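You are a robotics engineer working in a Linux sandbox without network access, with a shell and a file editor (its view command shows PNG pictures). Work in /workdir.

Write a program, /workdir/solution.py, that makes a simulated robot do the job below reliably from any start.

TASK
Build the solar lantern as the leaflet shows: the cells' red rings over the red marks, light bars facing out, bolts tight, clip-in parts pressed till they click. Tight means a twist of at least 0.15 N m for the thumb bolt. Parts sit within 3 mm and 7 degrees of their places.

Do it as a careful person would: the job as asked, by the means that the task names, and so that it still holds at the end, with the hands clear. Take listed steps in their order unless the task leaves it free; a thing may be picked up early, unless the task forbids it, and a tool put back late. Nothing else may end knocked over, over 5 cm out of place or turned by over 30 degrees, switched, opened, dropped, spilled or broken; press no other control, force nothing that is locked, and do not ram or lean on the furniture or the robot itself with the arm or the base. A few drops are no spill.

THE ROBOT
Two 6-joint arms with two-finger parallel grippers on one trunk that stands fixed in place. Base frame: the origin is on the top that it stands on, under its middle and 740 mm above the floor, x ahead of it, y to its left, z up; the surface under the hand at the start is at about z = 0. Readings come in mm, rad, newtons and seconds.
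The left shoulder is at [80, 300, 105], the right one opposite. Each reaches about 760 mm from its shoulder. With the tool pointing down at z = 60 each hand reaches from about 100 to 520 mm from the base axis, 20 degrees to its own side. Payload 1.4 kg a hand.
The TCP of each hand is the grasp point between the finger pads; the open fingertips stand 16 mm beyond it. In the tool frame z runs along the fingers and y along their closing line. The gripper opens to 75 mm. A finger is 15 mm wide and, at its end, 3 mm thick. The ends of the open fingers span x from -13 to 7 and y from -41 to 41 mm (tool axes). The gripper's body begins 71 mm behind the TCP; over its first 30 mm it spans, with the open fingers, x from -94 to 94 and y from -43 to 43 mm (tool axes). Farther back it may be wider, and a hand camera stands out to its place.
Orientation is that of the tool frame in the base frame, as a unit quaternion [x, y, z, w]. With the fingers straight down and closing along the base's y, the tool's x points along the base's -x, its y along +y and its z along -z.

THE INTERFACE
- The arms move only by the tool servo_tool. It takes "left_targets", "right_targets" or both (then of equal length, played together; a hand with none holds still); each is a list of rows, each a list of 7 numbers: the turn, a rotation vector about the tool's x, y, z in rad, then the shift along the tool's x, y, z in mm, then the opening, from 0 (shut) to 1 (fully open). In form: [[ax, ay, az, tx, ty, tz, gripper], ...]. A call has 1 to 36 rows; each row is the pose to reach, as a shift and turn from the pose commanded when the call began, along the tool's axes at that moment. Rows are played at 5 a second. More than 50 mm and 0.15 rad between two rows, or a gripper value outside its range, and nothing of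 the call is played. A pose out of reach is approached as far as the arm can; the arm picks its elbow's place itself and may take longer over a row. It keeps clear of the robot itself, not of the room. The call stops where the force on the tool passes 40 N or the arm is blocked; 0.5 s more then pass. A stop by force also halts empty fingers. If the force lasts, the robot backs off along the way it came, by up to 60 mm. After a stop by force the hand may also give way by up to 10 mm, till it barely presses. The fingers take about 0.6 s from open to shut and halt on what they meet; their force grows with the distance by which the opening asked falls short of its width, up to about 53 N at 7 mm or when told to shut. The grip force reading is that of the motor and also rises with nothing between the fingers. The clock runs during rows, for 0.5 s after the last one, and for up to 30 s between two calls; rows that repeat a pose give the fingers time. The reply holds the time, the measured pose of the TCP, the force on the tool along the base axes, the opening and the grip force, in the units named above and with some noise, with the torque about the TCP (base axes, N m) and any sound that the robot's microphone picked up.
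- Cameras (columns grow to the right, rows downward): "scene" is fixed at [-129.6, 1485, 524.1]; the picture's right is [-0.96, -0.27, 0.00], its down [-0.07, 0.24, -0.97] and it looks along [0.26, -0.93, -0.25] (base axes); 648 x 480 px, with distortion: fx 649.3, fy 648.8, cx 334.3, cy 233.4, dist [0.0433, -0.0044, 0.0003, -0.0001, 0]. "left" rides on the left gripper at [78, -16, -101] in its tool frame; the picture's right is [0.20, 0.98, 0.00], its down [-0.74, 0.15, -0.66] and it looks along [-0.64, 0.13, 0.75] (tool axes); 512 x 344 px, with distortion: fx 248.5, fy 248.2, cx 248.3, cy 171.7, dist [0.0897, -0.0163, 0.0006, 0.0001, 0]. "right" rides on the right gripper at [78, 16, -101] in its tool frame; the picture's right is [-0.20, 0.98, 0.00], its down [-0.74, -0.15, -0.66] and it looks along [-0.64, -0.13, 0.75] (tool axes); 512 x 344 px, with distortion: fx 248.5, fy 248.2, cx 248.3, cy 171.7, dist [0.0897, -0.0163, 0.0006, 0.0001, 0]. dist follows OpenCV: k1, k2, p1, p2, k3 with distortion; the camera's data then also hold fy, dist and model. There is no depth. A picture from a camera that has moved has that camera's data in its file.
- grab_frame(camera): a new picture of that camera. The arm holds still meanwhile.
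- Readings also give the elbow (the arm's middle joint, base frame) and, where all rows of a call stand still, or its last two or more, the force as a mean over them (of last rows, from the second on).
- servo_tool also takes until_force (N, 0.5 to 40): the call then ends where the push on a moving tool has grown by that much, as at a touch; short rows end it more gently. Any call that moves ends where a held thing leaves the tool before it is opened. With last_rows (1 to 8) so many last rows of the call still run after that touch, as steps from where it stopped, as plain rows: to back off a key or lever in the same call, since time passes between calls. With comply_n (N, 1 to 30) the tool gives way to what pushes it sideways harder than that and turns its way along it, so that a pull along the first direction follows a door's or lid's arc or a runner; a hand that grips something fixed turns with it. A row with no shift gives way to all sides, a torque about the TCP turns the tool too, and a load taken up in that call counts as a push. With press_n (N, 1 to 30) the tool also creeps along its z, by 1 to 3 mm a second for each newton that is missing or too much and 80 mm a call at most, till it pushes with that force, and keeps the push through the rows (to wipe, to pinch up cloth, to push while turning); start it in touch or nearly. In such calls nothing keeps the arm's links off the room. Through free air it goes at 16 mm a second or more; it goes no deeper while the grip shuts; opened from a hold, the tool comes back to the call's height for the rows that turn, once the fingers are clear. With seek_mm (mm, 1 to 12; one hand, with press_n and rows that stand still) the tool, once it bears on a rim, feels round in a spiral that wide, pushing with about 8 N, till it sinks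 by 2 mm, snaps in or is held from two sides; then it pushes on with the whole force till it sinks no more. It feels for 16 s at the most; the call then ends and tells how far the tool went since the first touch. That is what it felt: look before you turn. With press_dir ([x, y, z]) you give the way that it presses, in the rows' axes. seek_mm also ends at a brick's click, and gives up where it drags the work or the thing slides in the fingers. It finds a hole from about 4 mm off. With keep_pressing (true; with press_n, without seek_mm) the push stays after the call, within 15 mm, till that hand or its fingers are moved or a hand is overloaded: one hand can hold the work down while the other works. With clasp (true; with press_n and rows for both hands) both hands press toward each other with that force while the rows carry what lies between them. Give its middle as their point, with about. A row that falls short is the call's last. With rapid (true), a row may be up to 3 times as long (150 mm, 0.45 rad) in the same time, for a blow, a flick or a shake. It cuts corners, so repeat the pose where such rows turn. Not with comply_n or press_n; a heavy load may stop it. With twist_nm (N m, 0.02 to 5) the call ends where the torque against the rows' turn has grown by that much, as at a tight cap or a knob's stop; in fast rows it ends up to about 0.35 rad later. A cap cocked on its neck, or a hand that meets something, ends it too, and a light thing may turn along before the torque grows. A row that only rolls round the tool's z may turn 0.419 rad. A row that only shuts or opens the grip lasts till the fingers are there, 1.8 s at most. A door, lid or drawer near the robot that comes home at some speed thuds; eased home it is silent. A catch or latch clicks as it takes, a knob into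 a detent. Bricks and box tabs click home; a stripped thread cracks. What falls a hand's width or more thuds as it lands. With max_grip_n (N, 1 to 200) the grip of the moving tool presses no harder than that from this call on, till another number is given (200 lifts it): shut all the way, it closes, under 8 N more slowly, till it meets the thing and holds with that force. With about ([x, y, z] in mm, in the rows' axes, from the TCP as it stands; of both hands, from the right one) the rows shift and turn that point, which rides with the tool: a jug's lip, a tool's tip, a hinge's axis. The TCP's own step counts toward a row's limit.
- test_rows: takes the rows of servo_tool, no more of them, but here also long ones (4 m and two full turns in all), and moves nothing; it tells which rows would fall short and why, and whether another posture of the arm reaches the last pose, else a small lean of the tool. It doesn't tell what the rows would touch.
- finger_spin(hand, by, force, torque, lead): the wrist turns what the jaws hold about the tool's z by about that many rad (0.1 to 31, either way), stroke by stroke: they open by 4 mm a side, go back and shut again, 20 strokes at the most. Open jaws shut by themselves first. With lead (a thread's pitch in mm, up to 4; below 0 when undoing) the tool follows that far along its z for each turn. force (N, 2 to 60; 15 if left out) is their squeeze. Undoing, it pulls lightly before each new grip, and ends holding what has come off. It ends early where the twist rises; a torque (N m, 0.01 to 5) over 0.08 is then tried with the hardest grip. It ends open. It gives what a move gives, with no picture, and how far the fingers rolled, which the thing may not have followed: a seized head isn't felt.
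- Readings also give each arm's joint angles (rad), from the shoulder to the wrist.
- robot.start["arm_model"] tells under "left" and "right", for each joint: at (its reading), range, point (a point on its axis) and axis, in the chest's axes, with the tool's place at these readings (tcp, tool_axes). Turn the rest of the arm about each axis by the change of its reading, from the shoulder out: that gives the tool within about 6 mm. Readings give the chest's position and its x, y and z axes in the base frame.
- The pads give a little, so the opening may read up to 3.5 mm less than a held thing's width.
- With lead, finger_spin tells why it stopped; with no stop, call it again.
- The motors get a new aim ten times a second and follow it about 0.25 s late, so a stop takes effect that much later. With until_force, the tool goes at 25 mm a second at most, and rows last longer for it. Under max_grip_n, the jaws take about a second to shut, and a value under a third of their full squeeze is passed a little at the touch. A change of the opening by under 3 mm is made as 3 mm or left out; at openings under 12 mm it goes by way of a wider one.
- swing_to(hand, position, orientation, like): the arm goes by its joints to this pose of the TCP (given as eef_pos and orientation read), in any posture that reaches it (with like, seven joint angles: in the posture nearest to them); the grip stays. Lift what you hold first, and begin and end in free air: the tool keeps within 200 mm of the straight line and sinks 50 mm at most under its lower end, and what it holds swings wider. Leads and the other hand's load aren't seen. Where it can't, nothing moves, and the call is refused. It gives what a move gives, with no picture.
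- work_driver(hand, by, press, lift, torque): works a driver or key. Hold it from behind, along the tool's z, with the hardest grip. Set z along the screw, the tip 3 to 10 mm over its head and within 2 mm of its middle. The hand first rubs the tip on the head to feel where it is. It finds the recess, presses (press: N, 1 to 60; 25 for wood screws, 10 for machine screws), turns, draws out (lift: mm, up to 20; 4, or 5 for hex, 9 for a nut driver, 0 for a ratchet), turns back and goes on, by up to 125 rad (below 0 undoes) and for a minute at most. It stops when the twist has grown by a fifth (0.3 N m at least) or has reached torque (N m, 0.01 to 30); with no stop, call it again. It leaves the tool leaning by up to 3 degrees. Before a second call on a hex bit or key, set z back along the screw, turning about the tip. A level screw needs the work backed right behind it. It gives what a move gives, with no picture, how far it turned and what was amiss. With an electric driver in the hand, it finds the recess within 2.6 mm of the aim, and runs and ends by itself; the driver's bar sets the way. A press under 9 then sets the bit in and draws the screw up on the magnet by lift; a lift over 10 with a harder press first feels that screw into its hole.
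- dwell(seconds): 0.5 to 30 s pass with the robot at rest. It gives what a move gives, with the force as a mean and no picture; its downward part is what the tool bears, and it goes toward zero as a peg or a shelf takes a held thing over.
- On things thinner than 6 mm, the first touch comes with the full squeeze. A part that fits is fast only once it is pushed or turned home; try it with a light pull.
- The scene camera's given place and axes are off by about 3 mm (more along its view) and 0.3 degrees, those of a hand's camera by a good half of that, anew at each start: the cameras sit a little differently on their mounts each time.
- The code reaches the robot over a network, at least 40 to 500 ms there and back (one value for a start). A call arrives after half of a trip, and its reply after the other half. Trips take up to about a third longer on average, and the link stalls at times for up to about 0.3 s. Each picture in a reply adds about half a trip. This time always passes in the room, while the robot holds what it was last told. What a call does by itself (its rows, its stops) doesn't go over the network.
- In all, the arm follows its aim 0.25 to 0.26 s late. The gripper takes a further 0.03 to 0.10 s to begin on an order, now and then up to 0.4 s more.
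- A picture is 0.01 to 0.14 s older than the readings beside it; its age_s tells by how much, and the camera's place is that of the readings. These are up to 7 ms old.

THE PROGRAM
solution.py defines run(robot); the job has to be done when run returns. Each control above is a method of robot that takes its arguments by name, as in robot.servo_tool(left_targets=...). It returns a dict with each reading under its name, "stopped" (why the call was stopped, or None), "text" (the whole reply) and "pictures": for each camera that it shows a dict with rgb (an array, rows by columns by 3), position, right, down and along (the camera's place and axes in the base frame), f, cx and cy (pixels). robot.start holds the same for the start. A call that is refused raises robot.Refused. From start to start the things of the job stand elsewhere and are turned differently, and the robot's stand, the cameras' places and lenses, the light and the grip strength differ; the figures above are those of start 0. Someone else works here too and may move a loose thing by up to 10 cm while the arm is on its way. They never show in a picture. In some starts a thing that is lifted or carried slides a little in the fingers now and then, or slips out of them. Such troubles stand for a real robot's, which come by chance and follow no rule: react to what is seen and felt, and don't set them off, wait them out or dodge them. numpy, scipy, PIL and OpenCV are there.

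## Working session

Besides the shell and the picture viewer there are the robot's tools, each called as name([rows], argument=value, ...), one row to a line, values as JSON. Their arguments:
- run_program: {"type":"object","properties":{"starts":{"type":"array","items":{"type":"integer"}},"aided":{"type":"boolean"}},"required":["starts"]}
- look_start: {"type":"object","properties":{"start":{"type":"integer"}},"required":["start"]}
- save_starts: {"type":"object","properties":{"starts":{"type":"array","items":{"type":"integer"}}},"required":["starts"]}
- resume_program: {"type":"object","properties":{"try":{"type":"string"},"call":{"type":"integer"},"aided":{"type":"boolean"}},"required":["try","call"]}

Start 0 reads:
time: 0.0
left_eef_pos: [393.8, 295.5, 123.1]
left_orientation: [0.0, 1.0, -0.004, -0.008]
left_contact_force: [-0.4, 0.7, -0.6]
left_torque: [0.01, 0.01, -0.01]
left_gripper_width: 75.0
left_grip_force: 0.0
left_joint angles: [0.009, 0.429, 0.0, 1.309, 1.417, 1.562, 0.009]
left_elbow: [190.1, 298.9, 345.1]
right_eef_pos: [397.6, -295.6, 124.3]
right_orientation: [0.001, 1.0, 0.003, -0.007]
right_contact_force: [-0.8, -0.1, 0.0]
right_torque: [0.0, 0.02, 0.01]
right_gripper_width: 75.0
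right_grip_force: 0.0
right_joint angles: [0.007, 0.445, 0.0, 1.285, 1.426, 1.564, 0.009]
right_elbow: [193.0, -299.0, 343.1]
chest position: [-0.0, -0.0, 104.9]
chest axes: [[1.0, 0.0, 0.0], [0.0, 1.0, 0.0], [0.0, 0.0, 1.0]]
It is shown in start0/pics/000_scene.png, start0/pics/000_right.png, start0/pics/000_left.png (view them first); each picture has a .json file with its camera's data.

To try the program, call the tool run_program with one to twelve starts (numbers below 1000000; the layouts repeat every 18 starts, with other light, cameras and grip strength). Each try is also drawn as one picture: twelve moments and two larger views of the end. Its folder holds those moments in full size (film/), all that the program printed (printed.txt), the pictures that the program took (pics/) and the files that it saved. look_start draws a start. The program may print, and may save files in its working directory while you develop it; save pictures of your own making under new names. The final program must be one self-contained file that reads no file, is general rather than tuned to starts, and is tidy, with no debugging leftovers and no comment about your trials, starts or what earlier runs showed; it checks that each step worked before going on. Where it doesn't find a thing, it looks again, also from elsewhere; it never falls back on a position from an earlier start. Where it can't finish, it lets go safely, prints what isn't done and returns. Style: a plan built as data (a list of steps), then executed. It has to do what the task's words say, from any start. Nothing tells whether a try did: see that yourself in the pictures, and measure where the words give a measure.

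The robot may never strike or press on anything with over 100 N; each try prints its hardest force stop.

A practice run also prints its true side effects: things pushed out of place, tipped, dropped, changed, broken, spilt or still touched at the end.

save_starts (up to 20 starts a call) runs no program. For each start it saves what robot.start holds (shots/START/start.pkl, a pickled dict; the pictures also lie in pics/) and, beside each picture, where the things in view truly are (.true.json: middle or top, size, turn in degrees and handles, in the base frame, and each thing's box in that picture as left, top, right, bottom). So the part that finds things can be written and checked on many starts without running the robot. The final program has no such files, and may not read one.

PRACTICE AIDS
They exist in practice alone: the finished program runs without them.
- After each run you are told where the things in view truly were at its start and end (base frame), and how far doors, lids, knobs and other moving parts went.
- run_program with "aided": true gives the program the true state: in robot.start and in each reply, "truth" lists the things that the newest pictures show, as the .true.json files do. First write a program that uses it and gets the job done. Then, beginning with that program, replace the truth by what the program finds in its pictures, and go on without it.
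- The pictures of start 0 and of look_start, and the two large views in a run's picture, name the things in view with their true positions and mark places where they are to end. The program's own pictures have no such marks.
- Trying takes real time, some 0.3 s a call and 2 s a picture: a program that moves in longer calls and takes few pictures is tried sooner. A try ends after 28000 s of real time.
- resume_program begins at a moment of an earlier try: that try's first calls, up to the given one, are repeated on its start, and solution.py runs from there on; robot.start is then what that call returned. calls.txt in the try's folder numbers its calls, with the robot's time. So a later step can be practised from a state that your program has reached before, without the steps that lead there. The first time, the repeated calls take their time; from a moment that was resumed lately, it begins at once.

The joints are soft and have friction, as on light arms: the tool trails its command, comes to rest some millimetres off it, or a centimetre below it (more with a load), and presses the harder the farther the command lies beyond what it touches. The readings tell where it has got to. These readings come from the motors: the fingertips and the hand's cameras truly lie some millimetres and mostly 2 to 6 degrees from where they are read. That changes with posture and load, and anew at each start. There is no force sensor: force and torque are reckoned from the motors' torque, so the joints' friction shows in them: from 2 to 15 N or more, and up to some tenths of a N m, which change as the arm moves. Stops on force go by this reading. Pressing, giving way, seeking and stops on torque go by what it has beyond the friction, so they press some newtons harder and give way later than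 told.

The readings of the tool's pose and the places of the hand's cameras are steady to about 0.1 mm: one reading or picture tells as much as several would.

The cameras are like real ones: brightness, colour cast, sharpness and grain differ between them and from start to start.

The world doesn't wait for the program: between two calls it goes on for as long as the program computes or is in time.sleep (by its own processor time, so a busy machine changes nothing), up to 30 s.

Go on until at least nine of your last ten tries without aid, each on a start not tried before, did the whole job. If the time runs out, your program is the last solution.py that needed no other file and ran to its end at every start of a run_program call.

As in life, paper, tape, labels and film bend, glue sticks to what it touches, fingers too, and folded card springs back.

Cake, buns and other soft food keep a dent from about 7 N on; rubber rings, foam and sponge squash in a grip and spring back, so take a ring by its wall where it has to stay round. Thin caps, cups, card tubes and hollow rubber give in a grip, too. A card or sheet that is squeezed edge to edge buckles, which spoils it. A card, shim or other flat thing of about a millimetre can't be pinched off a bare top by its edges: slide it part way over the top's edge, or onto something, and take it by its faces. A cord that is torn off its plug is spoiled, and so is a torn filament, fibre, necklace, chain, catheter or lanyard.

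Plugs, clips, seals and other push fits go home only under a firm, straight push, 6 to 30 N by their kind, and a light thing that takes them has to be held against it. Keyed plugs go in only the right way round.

```bash
cd /workdir; ls -laR . | head -50; cat start0/pics/*.json; nproc; free -g; python3 -V
```

```text
.:
total 16
drwxr-xr-x  4 agent agent 4096 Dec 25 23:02 .
drwxr-xr-x 22 root  root  4096 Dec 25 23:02 ..
drwxr-xr-x  2 agent agent 4096 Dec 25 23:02 pics
drwxr-xr-x  3 agent agent 4096 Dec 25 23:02 start0

./pics:
total 8
drwxr-xr-x 2 agent agent 4096 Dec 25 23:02 .
drwxr-xr-x 4 agent agent 4096 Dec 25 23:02 ..

./start0:
total 12
drwxr-xr-x 3 agent agent 4096 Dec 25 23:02 .
drwxr-xr-x 4 agent agent 4096 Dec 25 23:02 ..
drwxr-xr-x 2 agent agent 4096 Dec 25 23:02 pics

./start0/pics:
total 968
drwxr-xr-x 2 agent agent   4096 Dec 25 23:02 .
drwxr-xr-x 3 agent agent   4096 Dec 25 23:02 ..
-rw-r--r-- 1 agent agent    273 Jan  1  1970 000_left.json
-rw-r--r-- 1 agent agent 267336 Jan  1  1970 000_left.png
-rw-r--r-- 1 agent agent    274 Jan  1  1970 000_right.json
-rw-r--r-- 1 agent agent 253951 Jan  1  1970 000_right.png
-rw-r--r-- 1 agent agent    274 Jan  1  1970 000_scene.json
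-rw-r--r-- 1 agent agent 442965 Jan  1  1970 000_scene.png
{"position": [317.4, 280.6, 225.8], "right": [-0.204, 0.9789, -0.0039], "down": [0.7491, 0.1587, 0.6431], "along": [0.6302, 0.1282, -0.7658], "f": 248.5, "cx": 248.3, "cy": 171.7, "fy": 248.2, "dist": [0.0897, -0.0163, 0.0006, 0.0001, 0], "model": "radial", "age_s": 0.024}{"position": [322.0, -279.9, 226.0], "right": [0.2041, 0.9789, 0.0047], "down": [0.747, -0.1588, 0.6455], "along": [0.6327, -0.1283, -0.7636], "f": 248.5, "cx": 248.3, "cy": 171.7, "fy": 248.2, "dist": [0.0897, -0.0163, 0.0006, 0.0001, 0], "model": "radial", "age_s": 0.027}{"position": [-129.6, 1485.0, 524.1], "right": [-0.962, -0.273, 0.0], "down": [-0.0685, 0.2414, -0.968], "along": [0.2643, -0.9312, -0.2509], "f": 649.3, "cx": 334.3, "cy": 233.4, "fy": 648.8, "dist": [0.0433, -0.0044, 0.0003, -0.0001, 0], "model": "radial", "age_s": 0.047}2
               total        used        free      shared  buff/cache   available
Mem:               3           0           3           0           0           3
Swap:              0           0           0
Python 3.13.15
```

View /workdir/start0/pics/000_scene.png

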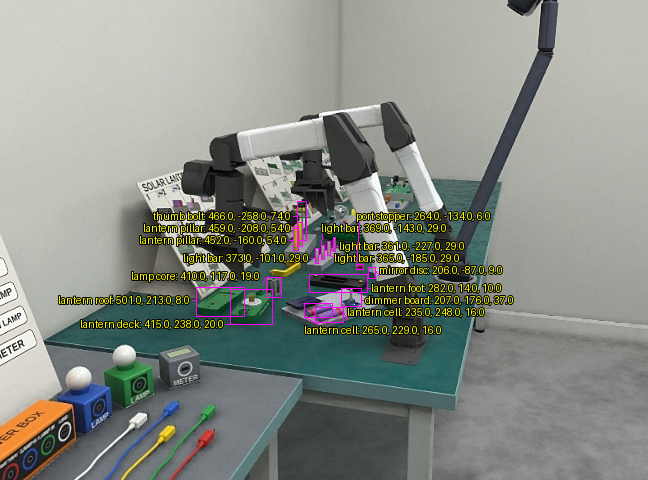

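View /workdir/start0/pics/000_right.png

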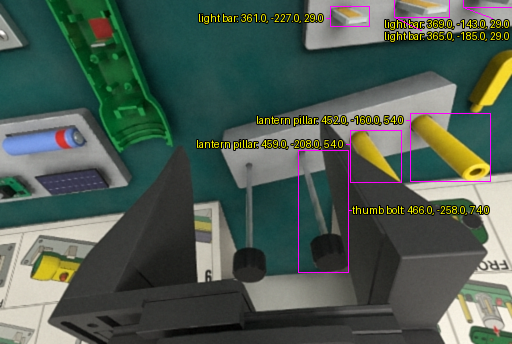

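View /workdir/start0/pics/000_left.png

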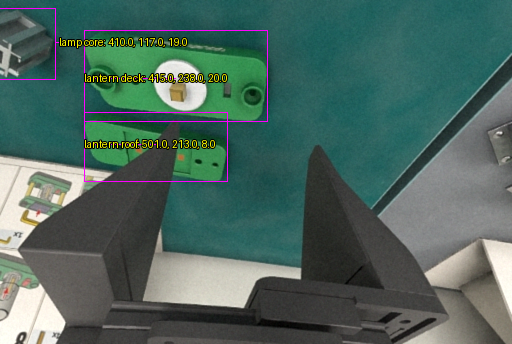

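save_starts(starts=[0,1,2,3,4,5,6,7,8,9,10,11,12,13,14,15,16,17])

```text
shots/0: start.pkl, pics/000_scene.true.json, pics/000_right.true.json, pics/000_left.true.json
shots/1: start.pkl, pics/000_scene.true.json, pics/000_right.true.json, pics/000_left.true.json
shots/2: start.pkl, pics/000_scene.true.json, pics/000_right.true.json, pics/000_left.true.json
shots/3: start.pkl, pics/000_scene.true.json, pics/000_right.true.json, pics/000_left.true.json
shots/4: start.pkl, pics/000_scene.true.json, pics/000_right.true.json, pics/000_left.true.json
shots/5: start.pkl, pics/000_scene.true.json, pics/000_right.true.json, pics/000_left.true.json
shots/6: start.pkl, pics/000_scene.true.json, pics/000_right.true.json, pics/000_left.true.json
shots/7: start.pkl, pics/000_scene.true.json, pics/000_right.true.json, pics/000_left.true.json
shots/8: start.pkl, pics/000_scene.true.json, pics/000_right.true.json, pics/000_left.true.json
shots/9: start.pkl, pics/000_scene.true.json, pics/000_right.true.json, pics/000_left.true.json
shots/10: start.pkl, pics/000_scene.true.json, pics/000_right.true.json, pics/000_left.true.json
shots/11: start.pkl, pics/000_scene.true.json, pics/000_right.true.json, pics/000_left.true.json
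shots/12: start.pkl, pics/000_scene.true.json, pics/000_right.true.json, pics/000_left.true.json
shots/13: start.pkl, pics/000_scene.true.json, pics/000_right.true.json, pics/000_left.true.json
shots/14: start.pkl, pics/000_scene.true.json, pics/000_right.true.json, pics/000_left.true.json
shots/15: start.pkl, pics/000_scene.true.json, pics/000_right.true.json, pics/000_left.true.json
shots/16: start.pkl, pics/000_scene.true.json, pics/000_right.true.json, pics/000_left.true.json
shots/17: start.pkl, pics/000_scene.true.json, pics/000_right.true.json, pics/000_left.true.json
```

look_start(start=1)

```text
time: 0.0
left_eef_pos: [395.6, 295.4, 121.5]
left_orientation: [-0.002, 1.0, -0.004, -0.005]
left_contact_force: [-0.7, -1.2, 0.1]
left_torque: [0.0, 0.02, 0.03]
left_gripper_width: 75.1
left_grip_force: 0.0
left_joint angles: [0.007, 0.431, 0.0, 1.314, 1.407, 1.562, 0.01]
left_elbow: [190.9, 298.7, 345.0]
right_eef_pos: [395.9, -295.2, 125.0]
right_orientation: [0.001, 1.0, 0.004, -0.009]
right_contact_force: [-0.7, -0.4, 0.6]
right_torque: [0.01, -0.03, 0.05]
right_gripper_width: 75.1
right_grip_force: 0.1
right_joint angles: [0.009, 0.442, 0.0, 1.286, 1.431, 1.564, 0.01]
right_elbow: [192.9, -298.9, 344.1]
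chest position: [0.1, 0.0, 104.8]
chest axes: [[1.0, 0.0, 0.0], [0.0, 1.0, 0.0], [0.0, 0.0, 1.0]]
pictures: runs/002_start1/pics/000_scene.png, runs/002_start1/pics/000_right.png, runs/002_start1/pics/000_left.png
```

```bash
cd /workdir; ls shots/0 shots/0/pics; for c in scene right left; do cat shots/0/pics/000_$c.true.json; echo; done; python3 -c "
import pickle
d=pickle.load(open('shots/0/start.pkl','rb'))
for k,v in d.items():
    if k=='pictures':
        for c,p in v.items(): print(c,{a:(b if a!='rgb' else b.shape) for a,b in p.items()})
    else: print(k,repr(v))
"; pip list 2>/dev/null
```

```text
shots/0:
pics
start.pkl

shots/0/pics:
000_left.json
000_left.png
000_left.true.json
000_right.json
000_right.png
000_right.true.json
000_scene.json
000_scene.png
000_scene.true.json
{"time_s": 0.0, "things": [{"name": "lantern foot", "centre": [282.0, 14.0, 10.0], "size": [140.0, 56.0, 20.0], "yaw": 174.0, "tilt": 0, "foot_top_z": [0.0, 20.0], "box": [309, 274, 367, 292]}, {"name": "dimmer board", "centre": [207.0, 176.0, 37.0], "size": [22.0, 40.0, 34.0], "yaw": -122.0, "tilt": 0, "foot_top_z": [20.0, 54.0], "box": [341, 288, 361, 306]}, {"name": "lantern deck", "centre": [415.0, 238.0, 20.0], "size": [140.0, 56.0, 39.0], "yaw": -84.0, "tilt": 0, "foot_top_z": [0.0, 39.0], "box": [230, 289, 272, 324]}, {"name": "lamp core", "centre": [410.0, 117.0, 19.0], "size": [29.0, 29.0, 38.0], "yaw": -119.0, "tilt": 0, "foot_top_z": [0.0, 38.0], "box": [266, 277, 281, 297]}, {"name": "light bar", "centre": [373.0, -101.0, 29.0], "size": [12.0, 3.0, 52.0], "yaw": -95.0, "tilt": 0, "foot_top_z": [3.0, 55.0], "box": [315, 248, 318, 263]}, {"name": "light bar", "centre": [369.0, -143.0, 29.0], "size": [12.0, 3.0, 52.0], "yaw": -95.0, "tilt": 0, "foot_top_z": [3.0, 55.0], "box": [321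, 245, 324, 259]}, {"name": "light bar", "centre": [365.0, -185.0, 29.0], "size": [12.0, 3.0, 52.0], "yaw": -95.0, "tilt": 0, "foot_top_z": [3.0, 55.0], "box": [327, 241, 330, 255]}, {"name": "light bar", "centre": [361.0, -227.0, 29.0], "size": [12.0, 3.0, 52.0], "yaw": -95.0, "tilt": 0, "foot_top_z": [3.0, 55.0], "box": [333, 237, 335, 251]}, {"name": "mirror disc", "centre": [206.0, -87.0, 9.0], "size": [49.0, 49.0, 17.0], "yaw": -91.0, "tilt": 0, "foot_top_z": [0.0, 17.0], "box": [368, 267, 375, 278]}, {"name": "lantern pillar", "centre": [452.0, -160.0, 54.0], "size": [14.0, 14.0, 88.0], "yaw": -83.0, "tilt": 0, "foot_top_z": [10.0, 98.0], "box": [293, 226, 298, 250]}, {"name": "lantern pillar", "centre": [459.0, -208.0, 54.0], "size": [14.0, 14.0, 88.0], "yaw": -83.0, "tilt": 0, "foot_top_z": [10.0, 98.0], "box": [297, 222, 302, 246]}, {"name": "lantern roof", "centre": [501.0, 213.0, 8.0], "size": [140.0, 56.0, 16.0], "yaw": -92.0, "tilt": 0, "foot_top_z": [0.0, 16.0], "box": [196, 287, 244, 316]}, {"name": "lantern cell", "centre": [235.0, 248.0, 16.0], "size": [65.0, 18.0, 18.0], "yaw": -122.0, "tilt": 11, "foot_top_z": [5.0, 27.0], "box": [315, 307, 343, 322]}, {"name": "lantern cell", "centre": [265.0, 229.0, 16.0], "size": [65.0, 18.0, 18.0], "yaw": 58.0, "tilt": 11, "foot_top_z": [5.0, 27.0], "box": [304, 303, 332, 317]}, {"name": "port stopper", "centre": [264.0, -134.0, 6.0], "size": [12.0, 20.0, 14.0], "yaw": 24.0, "tilt": 90, "foot_top_z": [0.0, 12.0], "box": [356, 264, 363, 269]}, {"name": "thumb bolt", "centre": [466.0, -258.0, 74.0], "size": [22.0, 22.0, 140.0], "yaw": -82.0, "tilt": 1, "foot_top_z": [4.0, 144.0], "box": [297, 201, 306, 240]}]}
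{"time_s": 0.0, "things": [{"name": "lantern foot", "centre": [282.0, 14.0, 10.0], "size": [140.0, 56.0, 20.0], "yaw": 174.0, "tilt": 0, "foot_top_z": [0.0, 20.0]}, {"name": "dimmer board", "centre": [207.0, 176.0, 37.0], "size": [22.0, 40.0, 34.0], "yaw": -122.0, "tilt": 0, "foot_top_z": [20.0, 54.0]}, {"name": "lantern deck", "centre": [415.0, 238.0, 20.0], "size": [140.0, 56.0, 39.0], "yaw": -84.0, "tilt": 0, "foot_top_z": [0.0, 39.0]}, {"name": "lamp core", "centre": [410.0, 117.0, 19.0], "size": [29.0, 29.0, 38.0], "yaw": -119.0, "tilt": 0, "foot_top_z": [0.0, 38.0]}, {"name": "light bar", "centre": [373.0, -101.0, 29.0], "size": [12.0, 3.0, 52.0], "yaw": -95.0, "tilt": 0, "foot_top_z": [3.0, 55.0]}, {"name": "light bar", "centre": [369.0, -143.0, 29.0], "size": [12.0, 3.0, 52.0], "yaw": -95.0, "tilt": 0, "foot_top_z": [3.0, 55.0], "box": [463, -12, 521, 7]}, {"name": "light bar", "centre": [365.0, -185.0, 29.0], "size": [12.0, 3.0, 52.0], "yaw": -95.0, "tilt": 0, "foot_top_z": [3.0, 55.0], "box": [394, -3, 449, 17]}, {"name": "light bar", "centre": [361.0, -227.0, 29.0], "size": [12.0, 3.0, 52.0], "yaw": -95.0, "tilt": 0, "foot_top_z": [3.0, 55.0], "box": [330, 6, 369, 26]}, {"name": "mirror disc", "centre": [206.0, -87.0, 9.0], "size": [49.0, 49.0, 17.0], "yaw": -91.0, "tilt": 0, "foot_top_z": [0.0, 17.0]}, {"name": "lantern pillar", "centre": [452.0, -160.0, 54.0], "size": [14.0, 14.0, 88.0], "yaw": -83.0, "tilt": 0, "foot_top_z": [10.0, 98.0], "box": [410, 113, 490, 181]}, {"name": "lantern pillar", "centre": [459.0, -208.0, 54.0], "size": [14.0, 14.0, 88.0], "yaw": -83.0, "tilt": 0, "foot_top_z": [10.0, 98.0], "box": [350, 130, 401, 182]}, {"name": "lantern roof", "centre": [501.0, 213.0, 8.0], "size": [140.0, 56.0, 16.0], "yaw": -92.0, "tilt": 0, "foot_top_z":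 [0.0, 16.0]}, {"name": "lantern cell", "centre": [235.0, 248.0, 16.0], "size": [65.0, 18.0, 18.0], "yaw": -122.0, "tilt": 11, "foot_top_z": [5.0, 27.0]}, {"name": "lantern cell", "centre": [265.0, 229.0, 16.0], "size": [65.0, 18.0, 18.0], "yaw": 58.0, "tilt": 11, "foot_top_z": [5.0, 27.0]}, {"name": "port stopper", "centre": [264.0, -134.0, 6.0], "size": [12.0, 20.0, 14.0], "yaw": 24.0, "tilt": 90, "foot_top_z": [0.0, 12.0]}, {"name": "thumb bolt", "centre": [466.0, -258.0, 74.0], "size": [22.0, 22.0, 140.0], "yaw": -82.0, "tilt": 1, "foot_top_z": [4.0, 144.0], "box": [298, 150, 348, 272]}]}
{"time_s": 0.0, "things": [{"name": "lantern foot", "centre": [282.0, 14.0, 10.0], "size": [140.0, 56.0, 20.0], "yaw": 174.0, "tilt": 0, "foot_top_z": [0.0, 20.0]}, {"name": "dimmer board", "centre": [207.0, 176.0, 37.0], "size": [22.0, 40.0, 34.0], "yaw": -122.0, "tilt": 0, "foot_top_z": [20.0, 54.0]}, {"name": "lantern deck", "centre": [415.0, 238.0, 20.0], "size": [140.0, 56.0, 39.0], "yaw": -84.0, "tilt": 0, "foot_top_z": [0.0, 39.0], "box": [84, 30, 267, 121]}, {"name": "lamp core", "centre": [410.0, 117.0, 19.0], "size": [29.0, 29.0, 38.0], "yaw": -119.0, "tilt": 0, "foot_top_z": [0.0, 38.0], "box": [-23, 8, 55, 79]}, {"name": "light bar", "centre": [373.0, -101.0, 29.0], "size": [12.0, 3.0, 52.0], "yaw": -95.0, "tilt": 0, "foot_top_z": [3.0, 55.0]}, {"name": "light bar", "centre": [369.0, -143.0, 29.0], "size": [12.0, 3.0, 52.0], "yaw": -95.0, "tilt": 0, "foot_top_z": [3.0, 55.0]}, {"name": "light bar", "centre": [365.0, -185.0, 29.0], "size": [12.0, 3.0, 52.0], "yaw": -95.0, "tilt": 0, "foot_top_z": [3.0, 55.0]}, {"name": "light bar", "centre": [361.0, -227.0, 29.0], "size": [12.0, 3.0, 52.0], "yaw": -95.0, "tilt": 0, "foot_top_z": [3.0, 55.0]}, {"name": "mirror disc", "centre":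 [206.0, -87.0, 9.0], "size": [49.0, 49.0, 17.0], "yaw": -91.0, "tilt": 0, "foot_top_z": [0.0, 17.0]}, {"name": "lantern pillar", "centre": [452.0, -160.0, 54.0], "size": [14.0, 14.0, 88.0], "yaw": -83.0, "tilt": 0, "foot_top_z": [10.0, 98.0]}, {"name": "lantern pillar", "centre": [459.0, -208.0, 54.0], "size": [14.0, 14.0, 88.0], "yaw": -83.0, "tilt": 0, "foot_top_z": [10.0, 98.0]}, {"name": "lantern roof", "centre": [501.0, 213.0, 8.0], "size": [140.0, 56.0, 16.0], "yaw": -92.0, "tilt": 0, "foot_top_z": [0.0, 16.0], "box": [84, 112, 227, 181]}, {"name": "lantern cell", "centre": [235.0, 248.0, 16.0], "size": [65.0, 18.0, 18.0], "yaw": -122.0, "tilt": 11, "foot_top_z": [5.0, 27.0]}, {"name": "lantern cell", "centre": [265.0, 229.0, 16.0], "size": [65.0, 18.0, 18.0], "yaw": 58.0, "tilt": 11, "foot_top_z": [5.0, 27.0]}, {"name": "port stopper", "centre": [264.0, -134.0, 6.0], "size": [12.0, 20.0, 14.0], "yaw": 24.0, "tilt": 90, "foot_top_z": [0.0, 12.0]}, {"name": "thumb bolt", "centre": [466.0, -258.0, 74.0], "size": [22.0, 22.0, 140.0], "yaw": -82.0, "tilt": 1, "foot_top_z": [4.0, 144.0]}]}
stopped None
text 'time: 0.0\nleft_eef_pos: [393.8, 295.5, 123.1]\nleft_orientation: [0.0, 1.0, -0.004, -0.008]\nleft_contact_force: [-0.4, 0.7, -0.6]\nleft_torque: [0.01, 0.01, -0.01]\nleft_gripper_width: 75.0\nleft_grip_force: 0.0\nleft_joint angles: [0.009, 0.429, 0.0, 1.309, 1.417, 1.562, 0.009]\nleft_elbow: [190.1, 298.9, 345.1]\nright_eef_pos: [397.6, -295.6, 124.3]\nright_orientation: [0.001, 1.0, 0.003, -0.007]\nright_contact_force: [-0.8, -0.1, 0.0]\nright_torque: [0.0, 0.02, 0.01]\nright_gripper_width: 75.0\nright_grip_force: 0.0\nright_joint angles: [0.007, 0.445, 0.0, 1.285, 1.426, 1.564, 0.009]\nright_elbow: [193.0, -299.0, 343.1]\nchest position: [-0.0, -0.0, 104.9]\nchest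 axes: [[1.0, 0.0, 0.0], [0.0, 1.0, 0.0], [0.0, 0.0, 1.0]]'
time 0.0
left_eef_pos [393.8, 295.5, 123.1]
left_orientation [0.0, 1.0, -0.004, -0.008]
left_contact_force [-0.4, 0.7, -0.6]
left_torque [0.01, 0.01, -0.01]
left_gripper_width 75.0
left_grip_force 0.0
left_joint angles [0.009, 0.429, 0.0, 1.309, 1.417, 1.562, 0.009]
left_elbow [190.1, 298.9, 345.1]
right_eef_pos [397.6, -295.6, 124.3]
right_orientation [0.001, 1.0, 0.003, -0.007]
right_contact_force [-0.8, -0.1, 0.0]
right_torque [0.0, 0.02, 0.01]
right_gripper_width 75.0
right_grip_force 0.0
right_joint angles [0.007, 0.445, 0.0, 1.285, 1.426, 1.564, 0.009]
right_elbow [193.0, -299.0, 343.1]
chest position [-0.0, -0.0, 104.9]
chest axes [[1.0, 0.0, 0.0], [0.0, 1.0, 0.0], [0.0, 0.0, 1.0]]
scene {'position': array([-129.6, 1485. ,  524.1]), 'right': array([-0.962, -0.273,  0.   ]), 'down': array([-0.0685,  0.2414, -0.968 ]), 'along': array([ 0.2643, -0.9312, -0.2509]), 'f': 649.3, 'cx': 334.3, 'cy': 233.4, 'fy': 648.8, 'dist': array([ 0.0433, -0.0044,  0.0003, -0.0001,  0.    ]), 'model': 'radial', 'age_s': 0.047, 'rgb': (480, 648, 3)}
right {'position': array([ 322. , -279.9,  226. ]), 'right': array([0.2041, 0.9789, 0.0047]), 'down': array([ 0.747 , -0.1588,  0.6455]), 'along': array([ 0.6327, -0.1283, -0.7636]), 'f': 248.5, 'cx': 248.3, 'cy': 171.7, 'fy': 248.2, 'dist': array([ 0.0897, -0.0163,  0.0006,  0.0001,  0.    ]), 'model': 'radial', 'age_s': 0.027, 'rgb': (344, 512, 3)}
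left {'position': array([317.4, 280.6, 225.8]), 'right': array([-0.204 ,  0.9789, -0.0039]), 'down': array([0.7491, 0.1587, 0.6431]), 'along': array([ 0.6302,  0.1282, -0.7658]), 'f': 248.5, 'cx': 248.3, 'cy': 171.7, 'fy': 248.2, 'dist': array([ 0.0897, -0.0163,  0.0006,  0.0001,  0.    ]), 'model': 'radial', 'age_s': 0.024, 'rgb': (344, 512, 3)}
arm_model {'left': {'at': [0.00838, 0.43005, 0.0, 1.3097, 1.41808, 1.56242, 0.00908], 'range': [[-2.58309, 3.01942], [-1.53589, 2.05949], [0.0, 0.0], [0.03491, 3.05433], [-1.53589, 1.53589], [0.03491, 3.10669], [-2.05949, 2.05949]], 'point': [[60.0, 300.0, -40.9], [80.0, 299.8, 0.0], [80.0, 299.8, 0.0], [190.0, 298.9, 240.0], [441.6, 296.7, 258.0], [479.9, 296.4, 183.3], [439.9, 296.5, 148.7]], 'axis': [[0.0, 0.0, -1.0], [0.0085, 1.0, 0.0], [0.0, 0.0, 0.0], [0.0085, 1.0, 0.0], [0.0085, 1.0, 0.0], [0.9998, -0.0085, -0.0162], [0.0163, 0.0083, 0.9998]], 'slides': [False, False, False, False, False, False, False], 'tcp': [393.7, 295.4, 18.4], 'tool_axes': [[-0.9999, -0.0006, 0.0163], [-0.0007, 1.0, -0.0083], [-0.0163, -0.0083, -0.9998]]}, 'right': {'at': [0.00768, 0.44436, 0.0, 1.28491, 1.42524, 1.56347, 0.00942], 'range': [[-2.58309, 3.01942], [-1.53589, 2.05949], [0.0, 0.0], [0.03491, 3.05433], [-1.53589, 1.53589], [0.03491, 3.10669], [-2.05949, 2.05949]], 'point': [[60.0, -300.0, -40.9], [80.0, -299.8, 0.0], [80.0, -299.8, 0.0], [193.5, -298.9, 238.4], [444.9, -297.0, 258.9], [483.4, -296.7, 184.4], [443.5, -296.8, 149.7]], 'axis': [[0.0, 0.0, 1.0], [-0.0077, 1.0, 0.0], [0.0, 0.0, 0.0], [-0.0077, 1.0, 0.0], [-0.0077, 1.0, 0.0], [-0.9999, -0.0077, 0.0131], [-0.0131, 0.0072, -0.9999]], 'slides': [False, False, False, False, False, False, False], 'tcp': [397.7, -295.8, 19.3], 'tool_axes': [[-0.9999, 0.0017, 0.0131], [0.0018, 1.0, 0.0072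], [-0.0131, 0.0072, -0.9999]]}}
```

View /workdir/runs/002_start1/pics/000_scene.png

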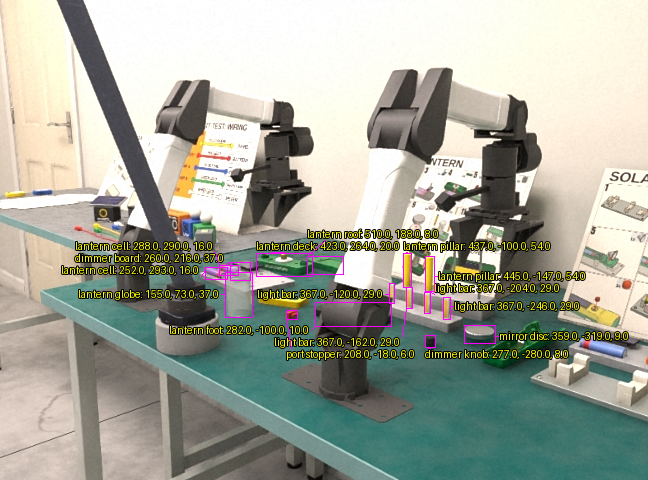

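```bash
cd /workdir; cat > /tmp/ov.py <<'E'
import pickle, json, numpy as np, cv2
for s in range(18):
    d=pickle.load(open(f'shots/{s}/start.pkl','rb'))
    p=d['pictures']['scene']
    print('==',s,p['position'],p['along'],p['f'],p['rgb'].shape, d['pictures']['left']['rgb'].shape,d['pictures']['left']['f'], d['left_eef_pos'], d['arm_model']['left']['point'][0])
    t=json.load(open(f'shots/{s}/pics/000_scene.true.json'))
    for x in t['things']:
        print('   ',x['name'],x['centre'],x['size'],x['yaw'],x['tilt'],{k:v for k,v in x.items() if k not in('name','centre','size','yaw','tilt','box','foot_top_z')})
ims=[cv2.resize(pickle.load(open(f'shots/{s}/start.pkl','rb'))['pictures']['scene']['rgb'],(648,480))[:,:,::-1] for s in range(18)]
for k in range(3):
    cv2.imwrite(f'/tmp/sc{k}.png',np.vstack([np.hstack(ims[6*k:6*k+3]),np.hstack(ims[6*k+3:6*k+6])]))
E
python3 /tmp/ov.py | head -120; python3 -c "
import importlib.metadata as m
print([ (d.name,d.version) for d in m.distributions()])"; which gcc g++ cc
```

```text
== 0 [-129.6 1485.   524.1] [ 0.2643 -0.9312 -0.2509] 649.3 (480, 648, 3) (344, 512, 3) 248.5 [393.8, 295.5, 123.1] [60.0, 300.0, -40.9]
    lantern foot [282.0, 14.0, 10.0] [140.0, 56.0, 20.0] 174.0 0 {}
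    dimmer board [207.0, 176.0, 37.0] [22.0, 40.0, 34.0] -122.0 0 {}
    lantern deck [415.0, 238.0, 20.0] [140.0, 56.0, 39.0] -84.0 0 {}
    lamp core [410.0, 117.0, 19.0] [29.0, 29.0, 38.0] -119.0 0 {}
    light bar [373.0, -101.0, 29.0] [12.0, 3.0, 52.0] -95.0 0 {}
    light bar [369.0, -143.0, 29.0] [12.0, 3.0, 52.0] -95.0 0 {}
    light bar [365.0, -185.0, 29.0] [12.0, 3.0, 52.0] -95.0 0 {}
    light bar [361.0, -227.0, 29.0] [12.0, 3.0, 52.0] -95.0 0 {}
    mirror disc [206.0, -87.0, 9.0] [49.0, 49.0, 17.0] -91.0 0 {}
    lantern pillar [452.0, -160.0, 54.0] [14.0, 14.0, 88.0] -83.0 0 {}
    lantern pillar [459.0, -208.0, 54.0] [14.0, 14.0, 88.0] -83.0 0 {}
    lantern roof [501.0, 213.0, 8.0] [140.0, 56.0, 16.0] -92.0 0 {}
    lantern cell [235.0, 248.0, 16.0] [65.0, 18.0, 18.0] -122.0 11 {}
    lantern cell [265.0, 229.0, 16.0] [65.0, 18.0, 18.0] 58.0 11 {}
    port stopper [264.0, -134.0, 6.0] [12.0, 20.0, 14.0] 24.0 90 {}
    thumb bolt [466.0, -258.0, 74.0] [22.0, 22.0, 140.0] -82.0 1 {}
== 1 [-531.6 -887.4  390.5] [ 0.682   0.7039 -0.1986] 649.3 (480, 648, 3) (344, 512, 3) 248.5 [395.6, 295.4, 121.5] [60.0, 300.0, -40.9]
    lantern foot [282.0, -100.0, 10.0] [140.0, 56.0, 20.0] 101.0 0 {}
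    dimmer board [260.0, 216.0, 37.0] [22.0, 40.0, 34.0] -95.0 0 {}
    lantern deck [423.0, 264.0, 20.0] [140.0, 56.0, 39.0] -80.0 0 {}
    light bar [367.0, -120.0, 29.0] [12.0, 3.0, 52.0] -90.0 0 {}
    light bar [367.0, -162.0, 29.0] [12.0, 3.0, 52.0] -90.0 0 {}
    light bar [367.0, -204.0, 29.0] [12.0, 3.0, 52.0] -90.0 0 {}
    light bar [367.0, -246.0, 29.0] [12.0, 3.0, 52.0] -90.0 0 {}
    lantern globe [155.0, 73.0, 37.0] [49.0, 49.0, 74.0] 25.0 0 {}
    mirror disc [359.0, -319.0, 9.0] [49.0, 49.0, 17.0] 177.0 0 {}
    lantern pillar [437.0, -100.0, 54.0] [14.0, 14.0, 88.0] -80.0 0 {}
    lantern pillar [445.0, -147.0, 54.0] [14.0, 14.0, 88.0] -80.0 0 {}
    lantern roof [510.0, 188.0, 8.0] [140.0, 56.0, 16.0] -92.0 0 {}
    lantern cell [252.0, 293.0, 16.0] [65.0, 18.0, 18.0] -95.0 11 {}
    lantern cell [288.0, 290.0, 16.0] [65.0, 18.0, 18.0] 85.0 11 {}
    dimmer knob [277.0, -280.0, 8.0] [16.0, 16.0, 15.0] 42.0 0 {}
    port stopper [208.0, -18.0, 6.0] [12.0, 20.0, 14.0] -86.0 90 {}
== 2 [   4.8 1108.9  507.5] [ 0.2339 -0.9062 -0.3522] 649.3 (480, 648, 3) (344, 512, 3) 248.5 [396.6, 295.1, 121.4] [60.0, 300.0, -40.9]
    lantern foot [380.0, 12.0, 10.0] [140.0, 56.0, 20.0] 96.0 0 {}
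    dimmer board [232.0, 219.0, 37.0] [22.0, 40.0, 34.0] -92.0 0 {}
    lantern deck [382.0, 273.0, 20.0] [140.0, 56.0, 39.0] -90.0 0 {}
    light bar [404.0, -160.0, 29.0] [12.0, 3.0, 52.0] -90.0 0 {}
    light bar [404.0, -202.0, 29.0] [12.0, 3.0, 52.0] -90.0 0 {}
    light bar [404.0, -244.0, 29.0] [12.0, 3.0, 52.0] -90.0 0 {}
    light bar [404.0, -286.0, 29.0] [12.0, 3.0, 52.0] -90.0 0 {}
    lantern globe [233.0, -179.0, 37.0] [49.0, 49.0, 74.0] 76.0 0 {}
    mirror disc [332.0, -315.0, 9.0] [49.0, 49.0, 17.0] 169.0 0 {}
    lantern pillar [492.0, -113.0, 54.0] [14.0, 14.0, 88.0] -91.0 0 {}
    lantern pillar [491.0, -161.0, 54.0] [14.0, 14.0, 88.0] -91.0 0 {}
    lantern roof [501.0, 150.0, 8.0] [140.0, 56.0, 16.0] -88.0 0 {}
    lantern cell [221.0, 296.0, 16.0] [65.0, 18.0, 18.0] -92.0 11 {}
    lantern cell [257.0, 294.0, 16.0] [65.0, 18.0, 18.0] 88.0 11 {}
    dimmer knob [446.0, 21.0, 8.0] [16.0, 16.0, 15.0] 119.0 0 {}
    port stopper [269.0, 85.0, 6.0] [12.0, 20.0, 14.0] -17.0 90 {}
== 3 [ -727.5 -1281.3   712. ] [ 0.5803  0.7419 -0.3358] 649.3 (480, 648, 3) (344, 512, 3) 248.5 [396.4, 295.5, 121.3] [60.0, 300.0, -40.9]
    lantern foot [328.0, -99.0, 10.0] [140.0, 56.0, 20.0] -167.0 0 {}
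    dimmer board [257.0, 109.0, 37.0] [22.0, 40.0, 34.0] -92.0 0 {}
    lantern deck [412.0, 170.0, 20.0] [140.0, 56.0, 39.0] -88.0 0 {}
    lamp core [190.0, -77.0, 19.0] [29.0, 29.0, 38.0] -72.0 0 {}
    light bar [336.0, -197.0, 29.0] [12.0, 3.0, 52.0] -97.0 0 {}
    light bar [332.0, -239.0, 29.0] [12.0, 3.0, 52.0] -97.0 0 {}
    light bar [327.0, -281.0, 29.0] [12.0, 3.0, 52.0] -97.0 0 {}
    light bar [322.0, -322.0, 29.0] [12.0, 3.0, 52.0] -97.0 0 {}
    lantern globe [333.0, -410.0, 37.0] [49.0, 49.0, 74.0] 34.0 0 {}
    mirror disc [456.0, -4.0, 9.0] [49.0, 49.0, 17.0] -53.0 0 {}
    lantern pillar [482.0, -216.0, 54.0] [14.0, 14.0, 88.0] -95.0 0 {}
    lantern pillar [477.0, -264.0, 54.0] [14.0, 14.0, 88.0] -95.0 0 {}
    lantern roof [505.0, 133.0, 8.0] [140.0, 56.0, 16.0] -89.0 0 {}
    lantern cell [246.0, 185.0, 16.0] [65.0, 18.0, 18.0] -92.0 11 {}
    lantern cell [282.0, 184.0, 16.0] [65.0, 18.0, 18.0] 88.0 11 {}
    dimmer knob [189.0, 5.0, 8.0] [16.0, 16.0, 15.0] 141.0 0 {}
== 4 [ -38.8 -768.4  440.4] [ 0.4352  0.8084 -0.3963] 649.3 (480, 648, 3) (344, 512, 3) 248.5 [396.3, 295.1, 121.0] [60.0, 300.0, -40.9]
    lantern foot [308.0, -71.0, 10.0] [140.0, 56.0, 20.0] -28.0 0 {}
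    dimmer board [217.0, 139.0, 37.0] [22.0, 40.0, 34.0] -122.0 0 {}
    lantern deck [428.0, 118.0, 20.0] [140.0, 56.0, 39.0] -92.0 0 {}
    lamp core [217.0, -223.0, 19.0] [29.0, 29.0, 38.0] 69.0 0 {}
    light bar [370.0, -186.0, 29.0] [12.0, 3.0, 52.0] -90.0 0 {}
    light bar [369.0, -228.0, 29.0] [12.0, 3.0, 52.0] -90.0 0 {}
    light bar [369.0, -270.0, 29.0] [12.0, 3.0, 52.0] -90.0 0 {}
    light bar [369.0, -312.0, 29.0] [12.0, 3.0, 52.0] -90.0 0 {}
    lantern globe [97.0, -119.0, 37.0] [49.0, 49.0, 74.0] -162.0 0 {}
    lantern pillar [478.0, -142.0, 54.0] [14.0, 14.0, 88.0] -90.0 0 {}
    lantern pillar [477.0, -190.0, 54.0] [14.0, 14.0, 88.0] -90.0 0 {}
    lantern roof [509.0, 105.0, 8.0] [140.0, 56.0, 16.0] -90.0 0 {}
    lantern cell [246.0, 211.0, 16.0] [65.0, 18.0, 18.0] -122.0 11 {}
    dimmer knob [453.0, -350.0, 8.0] [16.0, 16.0, 15.0] 58.0 0 {}
    port stopper [445.0, 245.0, 6.0] [12.0, 20.0, 14.0] 37.0 90 {}
    thumb bolt [478.0, -241.0, 74.0] [22.0, 22.0, 140.0] -90.0 1 {}
== 5 [ 10.5 859.4 399.5] [ 0.3387 -0.8661 -0.3677] 649.3 (480, 648, 3) (344, 512, 3) 248.5 [396.6, 295.7, 121.2] [60.0, 300.0, -40.9]
    lantern foot [421.0, 96.0, 10.0] [140.0, 56.0, 20.0] 151.0 0 {}
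    dimmer board [288.0, 326.0, 37.0] [22.0, 40.0, 34.0] -85.0 0 {}
    lantern deck [241.0, 94.0, 20.0] [140.0, 56.0, 39.0] -135.0 0 {}
    lamp core [398.0, 204.0, 19.0] [29.0, 29.0, 38.0] 130.0 0 {}
    light bar [391.0, -43.0, 29.0] [12.0, 3.0, 52.0] -102.0 0 {}
    light bar [383.0, -84.0, 29.0] [12.0, 3.0, 52.0] -102.0 0 {}
    light bar [374.0, -126.0, 29.0] [12.0, 3.0, 52.0] -102.0 0 {}
    light bar [366.0, -167.0, 29.0] [12.0, 3.0, 52.0] -102.0 0 {}
    lantern globe [93.0, -104.0, 37.0] [49.0, 49.0, 74.0] 87.0 0 {}
    mirror disc [280.0, -109.0, 9.0] [49.0, 49.0, 17.0] -155.0 0 {}
    lantern pillar [499.0, -1.0, 54.0] [14.0, 14.0, 88.0] -96.0 0 {}
    lantern pillar [494.0, -48.0, 54.0] [14.0, 14.0, 88.0] -96.0 0 {}
    lantern roof [488.0, 250.0, 8.0] [140.0, 56.0, 16.0] -106.0 0 {}
    lantern cell [267.0, 401.0, 16.0] [65.0, 18.0, 18.0] -85.0 11 {}
    lantern cell [303.0, 404.0, 16.0] [65.0, 18.0, 18.0] 95.0 11 {}
    dimmer knob [426.0, 418.0, 8.0] [16.0, 16.0, 15.0] -160.0 0 {}
== 6 [   3.1 -849.3  322. ] [ 0.3923  0.885  -0.2508] 649.3 (480, 648, 3) (344, 512, 3) 248.5 [395.9, 295.5, 120.5] [60.0, 300.0, -40.9]
    lantern foot [319.0, -64.0, 10.0] [140.0, 56.0, 20.0] -124.0 0 {}
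    dimmer board [265.0, 94.0, 37.0] [22.0, 40.0, 34.0] -90.0 0 {}
    lantern deck [427.0, 146.0, 20.0] [140.0, 56.0, 39.0] -93.0 0 {}
    lamp core [405.0, -405.0, 19.0] [29.0, 29.0, 38.0] 68.0 0 {}
    light bar [398.0, -187.0, 29.0] [12.0, 3.0, 52.0] -99.0 0 {}
    light bar [391.0, -228.0, 29.0] [12.0, 3.0, 52.0] -99.0 0 {}
    light bar [384.0, -270.0, 29.0] [12.0, 3.0, 52.0] -99.0 0 {}
    light bar [377.0, -311.0, 29.0] [12.0, 3.0, 52.0] -99.0 0 {}
    lantern globe [204.0, -92.0, 37.0] [49.0, 49.0, 74.0] -7.0 0 {}
    mirror disc [237.0, -203.0, 9.0] [49.0, 49.0, 17.0] -4.0 0 {}
    lantern pillar [481.0, -191.0, 54.0] [14.0, 14.0, 88.0] -95.0 0 {}
    lantern pillar [477.0, -239.0, 54.0] [14.0, 14.0, 88.0] -95.0 0 {}
    lantern roof [505.0, 91.0, 8.0] [140.0, 56.0, 16.0] -89.0 0 {}
    lantern cell [251.0, 170.0, 16.0] [65.0, 18.0, 18.0] -90.0 11 {}
    lantern cell [287.0, 170.0, 16.0] [65.0, 18.0, 18.0] 90.0 11 {}
    dimmer knob [316.0, -206.0, 8.0] [16.0, 16.0, 15.0] 25.0 0 {}
== 7 [ -37.8 -789.4  391.2] [ 0.3932  0.8542 -0.3402] 583.6 (480, 648, 3) (344, 512, 3) 248.5 [396.8, 295.3, 122.2] [60.0, 300.0, -40.9]
[('opencv-python-headless', '4.12.0.88'), ('PyOpenGL', '3.1.10'), ('scipy', '1.16.1'), ('pillow', '12.3.0'), ('fsspec', '2024.12.0'), ('numpy', '2.3.5'), ('absl-py', '2.2.2'), ('glfw', '2.10.0'), ('mujoco', '3.10.0'), ('etils', '1.12.0'), ('typing_extensions', '4.15.0'), ('importlib_resources', '6.4.4'), ('zipp', '3.21.0')]which: no gcc in (/usr/local/sbin:/usr/local/bin:/usr/sbin:/usr/bin:/sbin:/bin)
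which: no g++ in (/usr/local/sbin:/usr/local/bin:/usr/sbin:/usr/bin:/sbin:/bin)
which: no cc in (/usr/local/sbin:/usr/local/bin:/usr/sbin:/usr/bin:/sbin:/bin)
```

View /tmp/sc0.png

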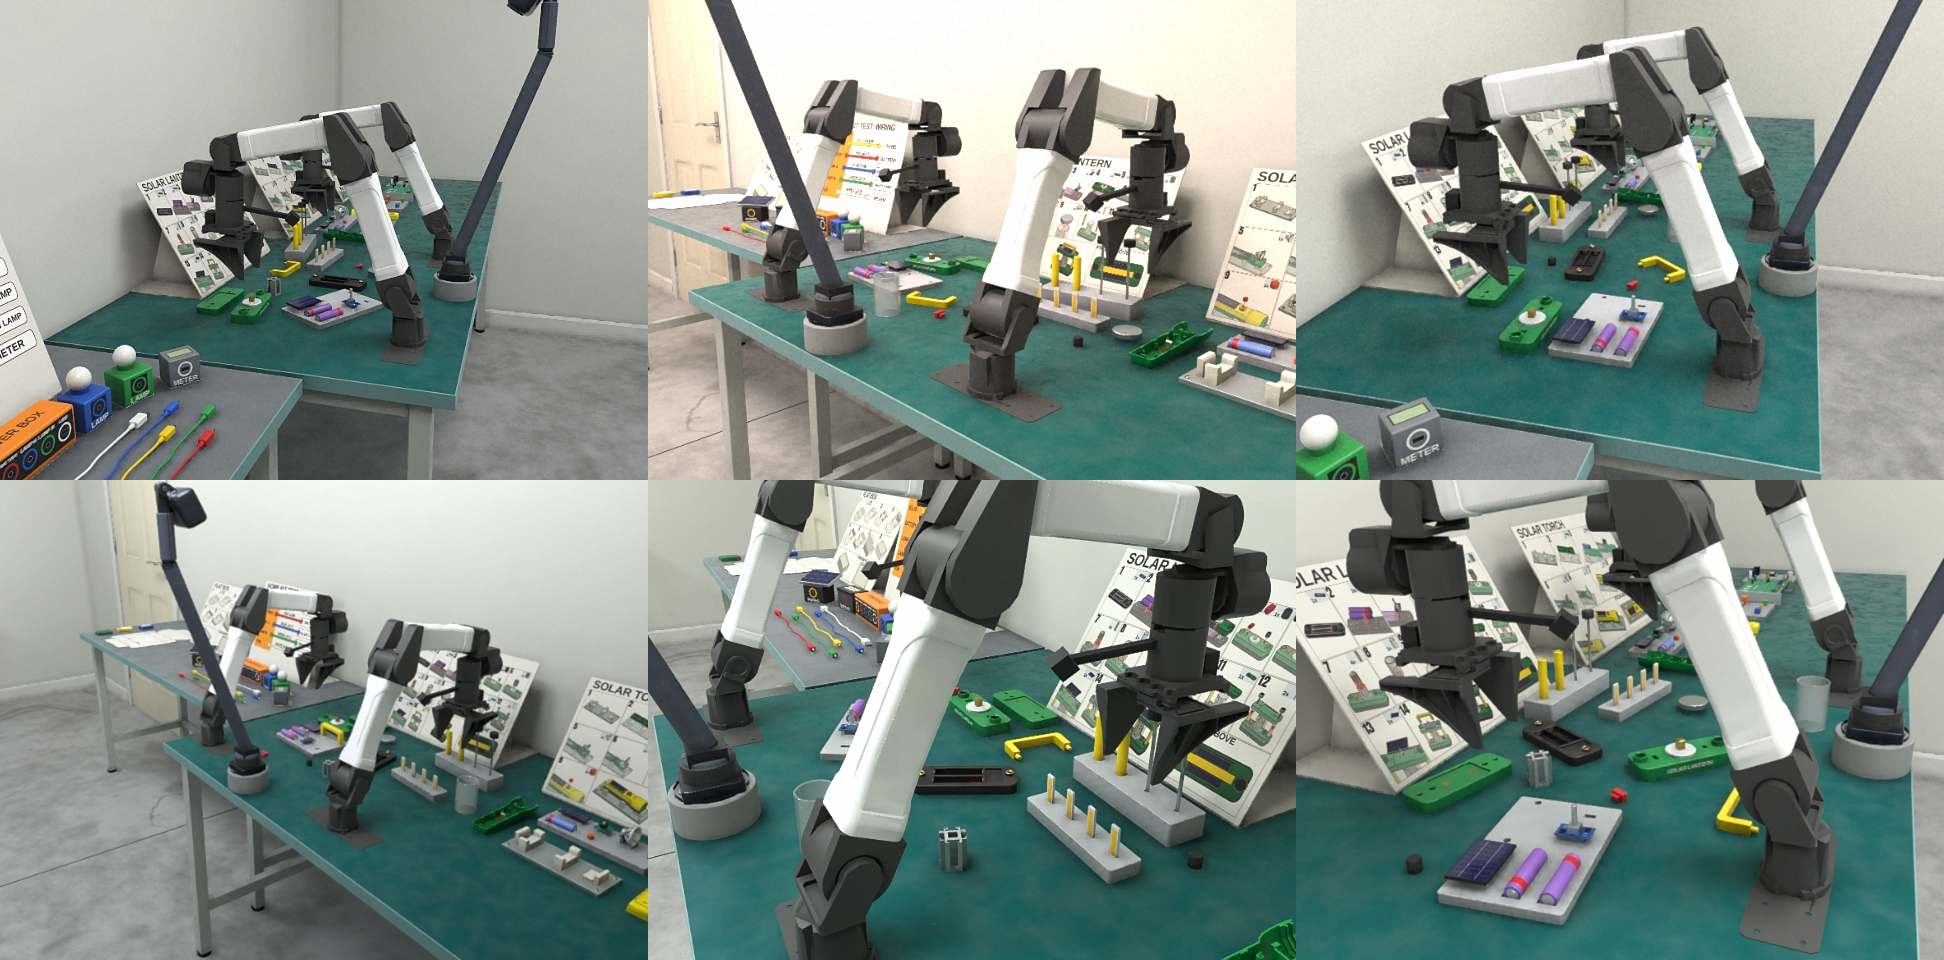

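```bash
cd /workdir; mkdir -p dev; cat > dev/base0.py <<'E'
import numpy as np, cv2, pickle, json
from scipy.spatial.transform import Rotation as Rot
np.set_printoptions(precision=2,suppress=True,linewidth=160)
DOWN=np.diag([-1.,1.,-1.])
def Rz(d): return Rot.from_euler('z',d,degrees=True).as_matrix()
def Ry(d): return Rot.from_euler('y',d,degrees=True).as_matrix()
def Rx(d): return Rot.from_euler('x',d,degrees=True).as_matrix()
class Arm:
    def __init__(s,robot,side):
        s.r=robot; s.side=side; s.last=robot.start
        s.p,s.R=s.read(); s.g=1.0
    def read(s):
        return np.array(s.last[s.side+'_eef_pos']),Rot.from_quat(s.last[s.side+'_orientation']).as_matrix()
    def go(s,p=None,R=None,g=None,step=30,turn=0.12,hold=1,**kw):
        p=s.p if p is None else np.array(p,float); R=s.R if R is None else R; g=s.g if g is None else g
        rv=Rot.from_matrix(s.R.T@R).as_rotvec(); t=s.R.T@(p-s.p)
        n=int(max(1,np.ceil(np.linalg.norm(t)/step),np.ceil(np.linalg.norm(rv)/turn)))
        rows=[list(rv*i/n)+list(t*i/n)+[g] for i in range(1,n+1)]
        rows+=[rows[-1]]*hold
        rows=[[float(x) for x in r] for r in rows]
        s.last=s.r.servo_tool(**{s.side+'_targets':rows},**kw)
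        s.p,s.R,s.g=p,R,g
        pm,Rm=s.read()
        print(s.side,'go',p,'err',pm-p,'rot',np.degrees(Rot.from_matrix(Rm@R.T).as_rotvec()),'F',s.last[s.side+'_contact_force'],s.last['stopped'],list(s.last.get('pictures',{})))
        return s.last
E
cat dev/base0.py > solution.py; cat >> solution.py <<'E'
def run(robot):
    L=Arm(robot,'left'); Rr=Arm(robot,'right')
    print([x['name'] for x in robot.start['truth']['things']] if isinstance(robot.start['truth'],dict) else robot.start['truth'])
    print([a for a in dir(robot) if not a.startswith('_')])
    r=Rr.go([300,-350,250])
    print(r['text'])
    r=L.go([380,250,250])
    r=L.go([440,120,250],Rz(-10)@Ry(-45)@DOWN)
    print(r['text'])
    r=robot.grab_frame(camera='left'); print(r['text']); print(r.keys())
    r=L.go([440,0,250],Rz(-10)@Ry(-45)@DOWN)
    r=robot.grab_frame(camera='left')
    r=L.go([440,-100,250],Rz(-10)@Ry(-45)@DOWN)
    r=robot.grab_frame(camera='left')
    print(r['truth'])
E
```

```text
(no output)
```

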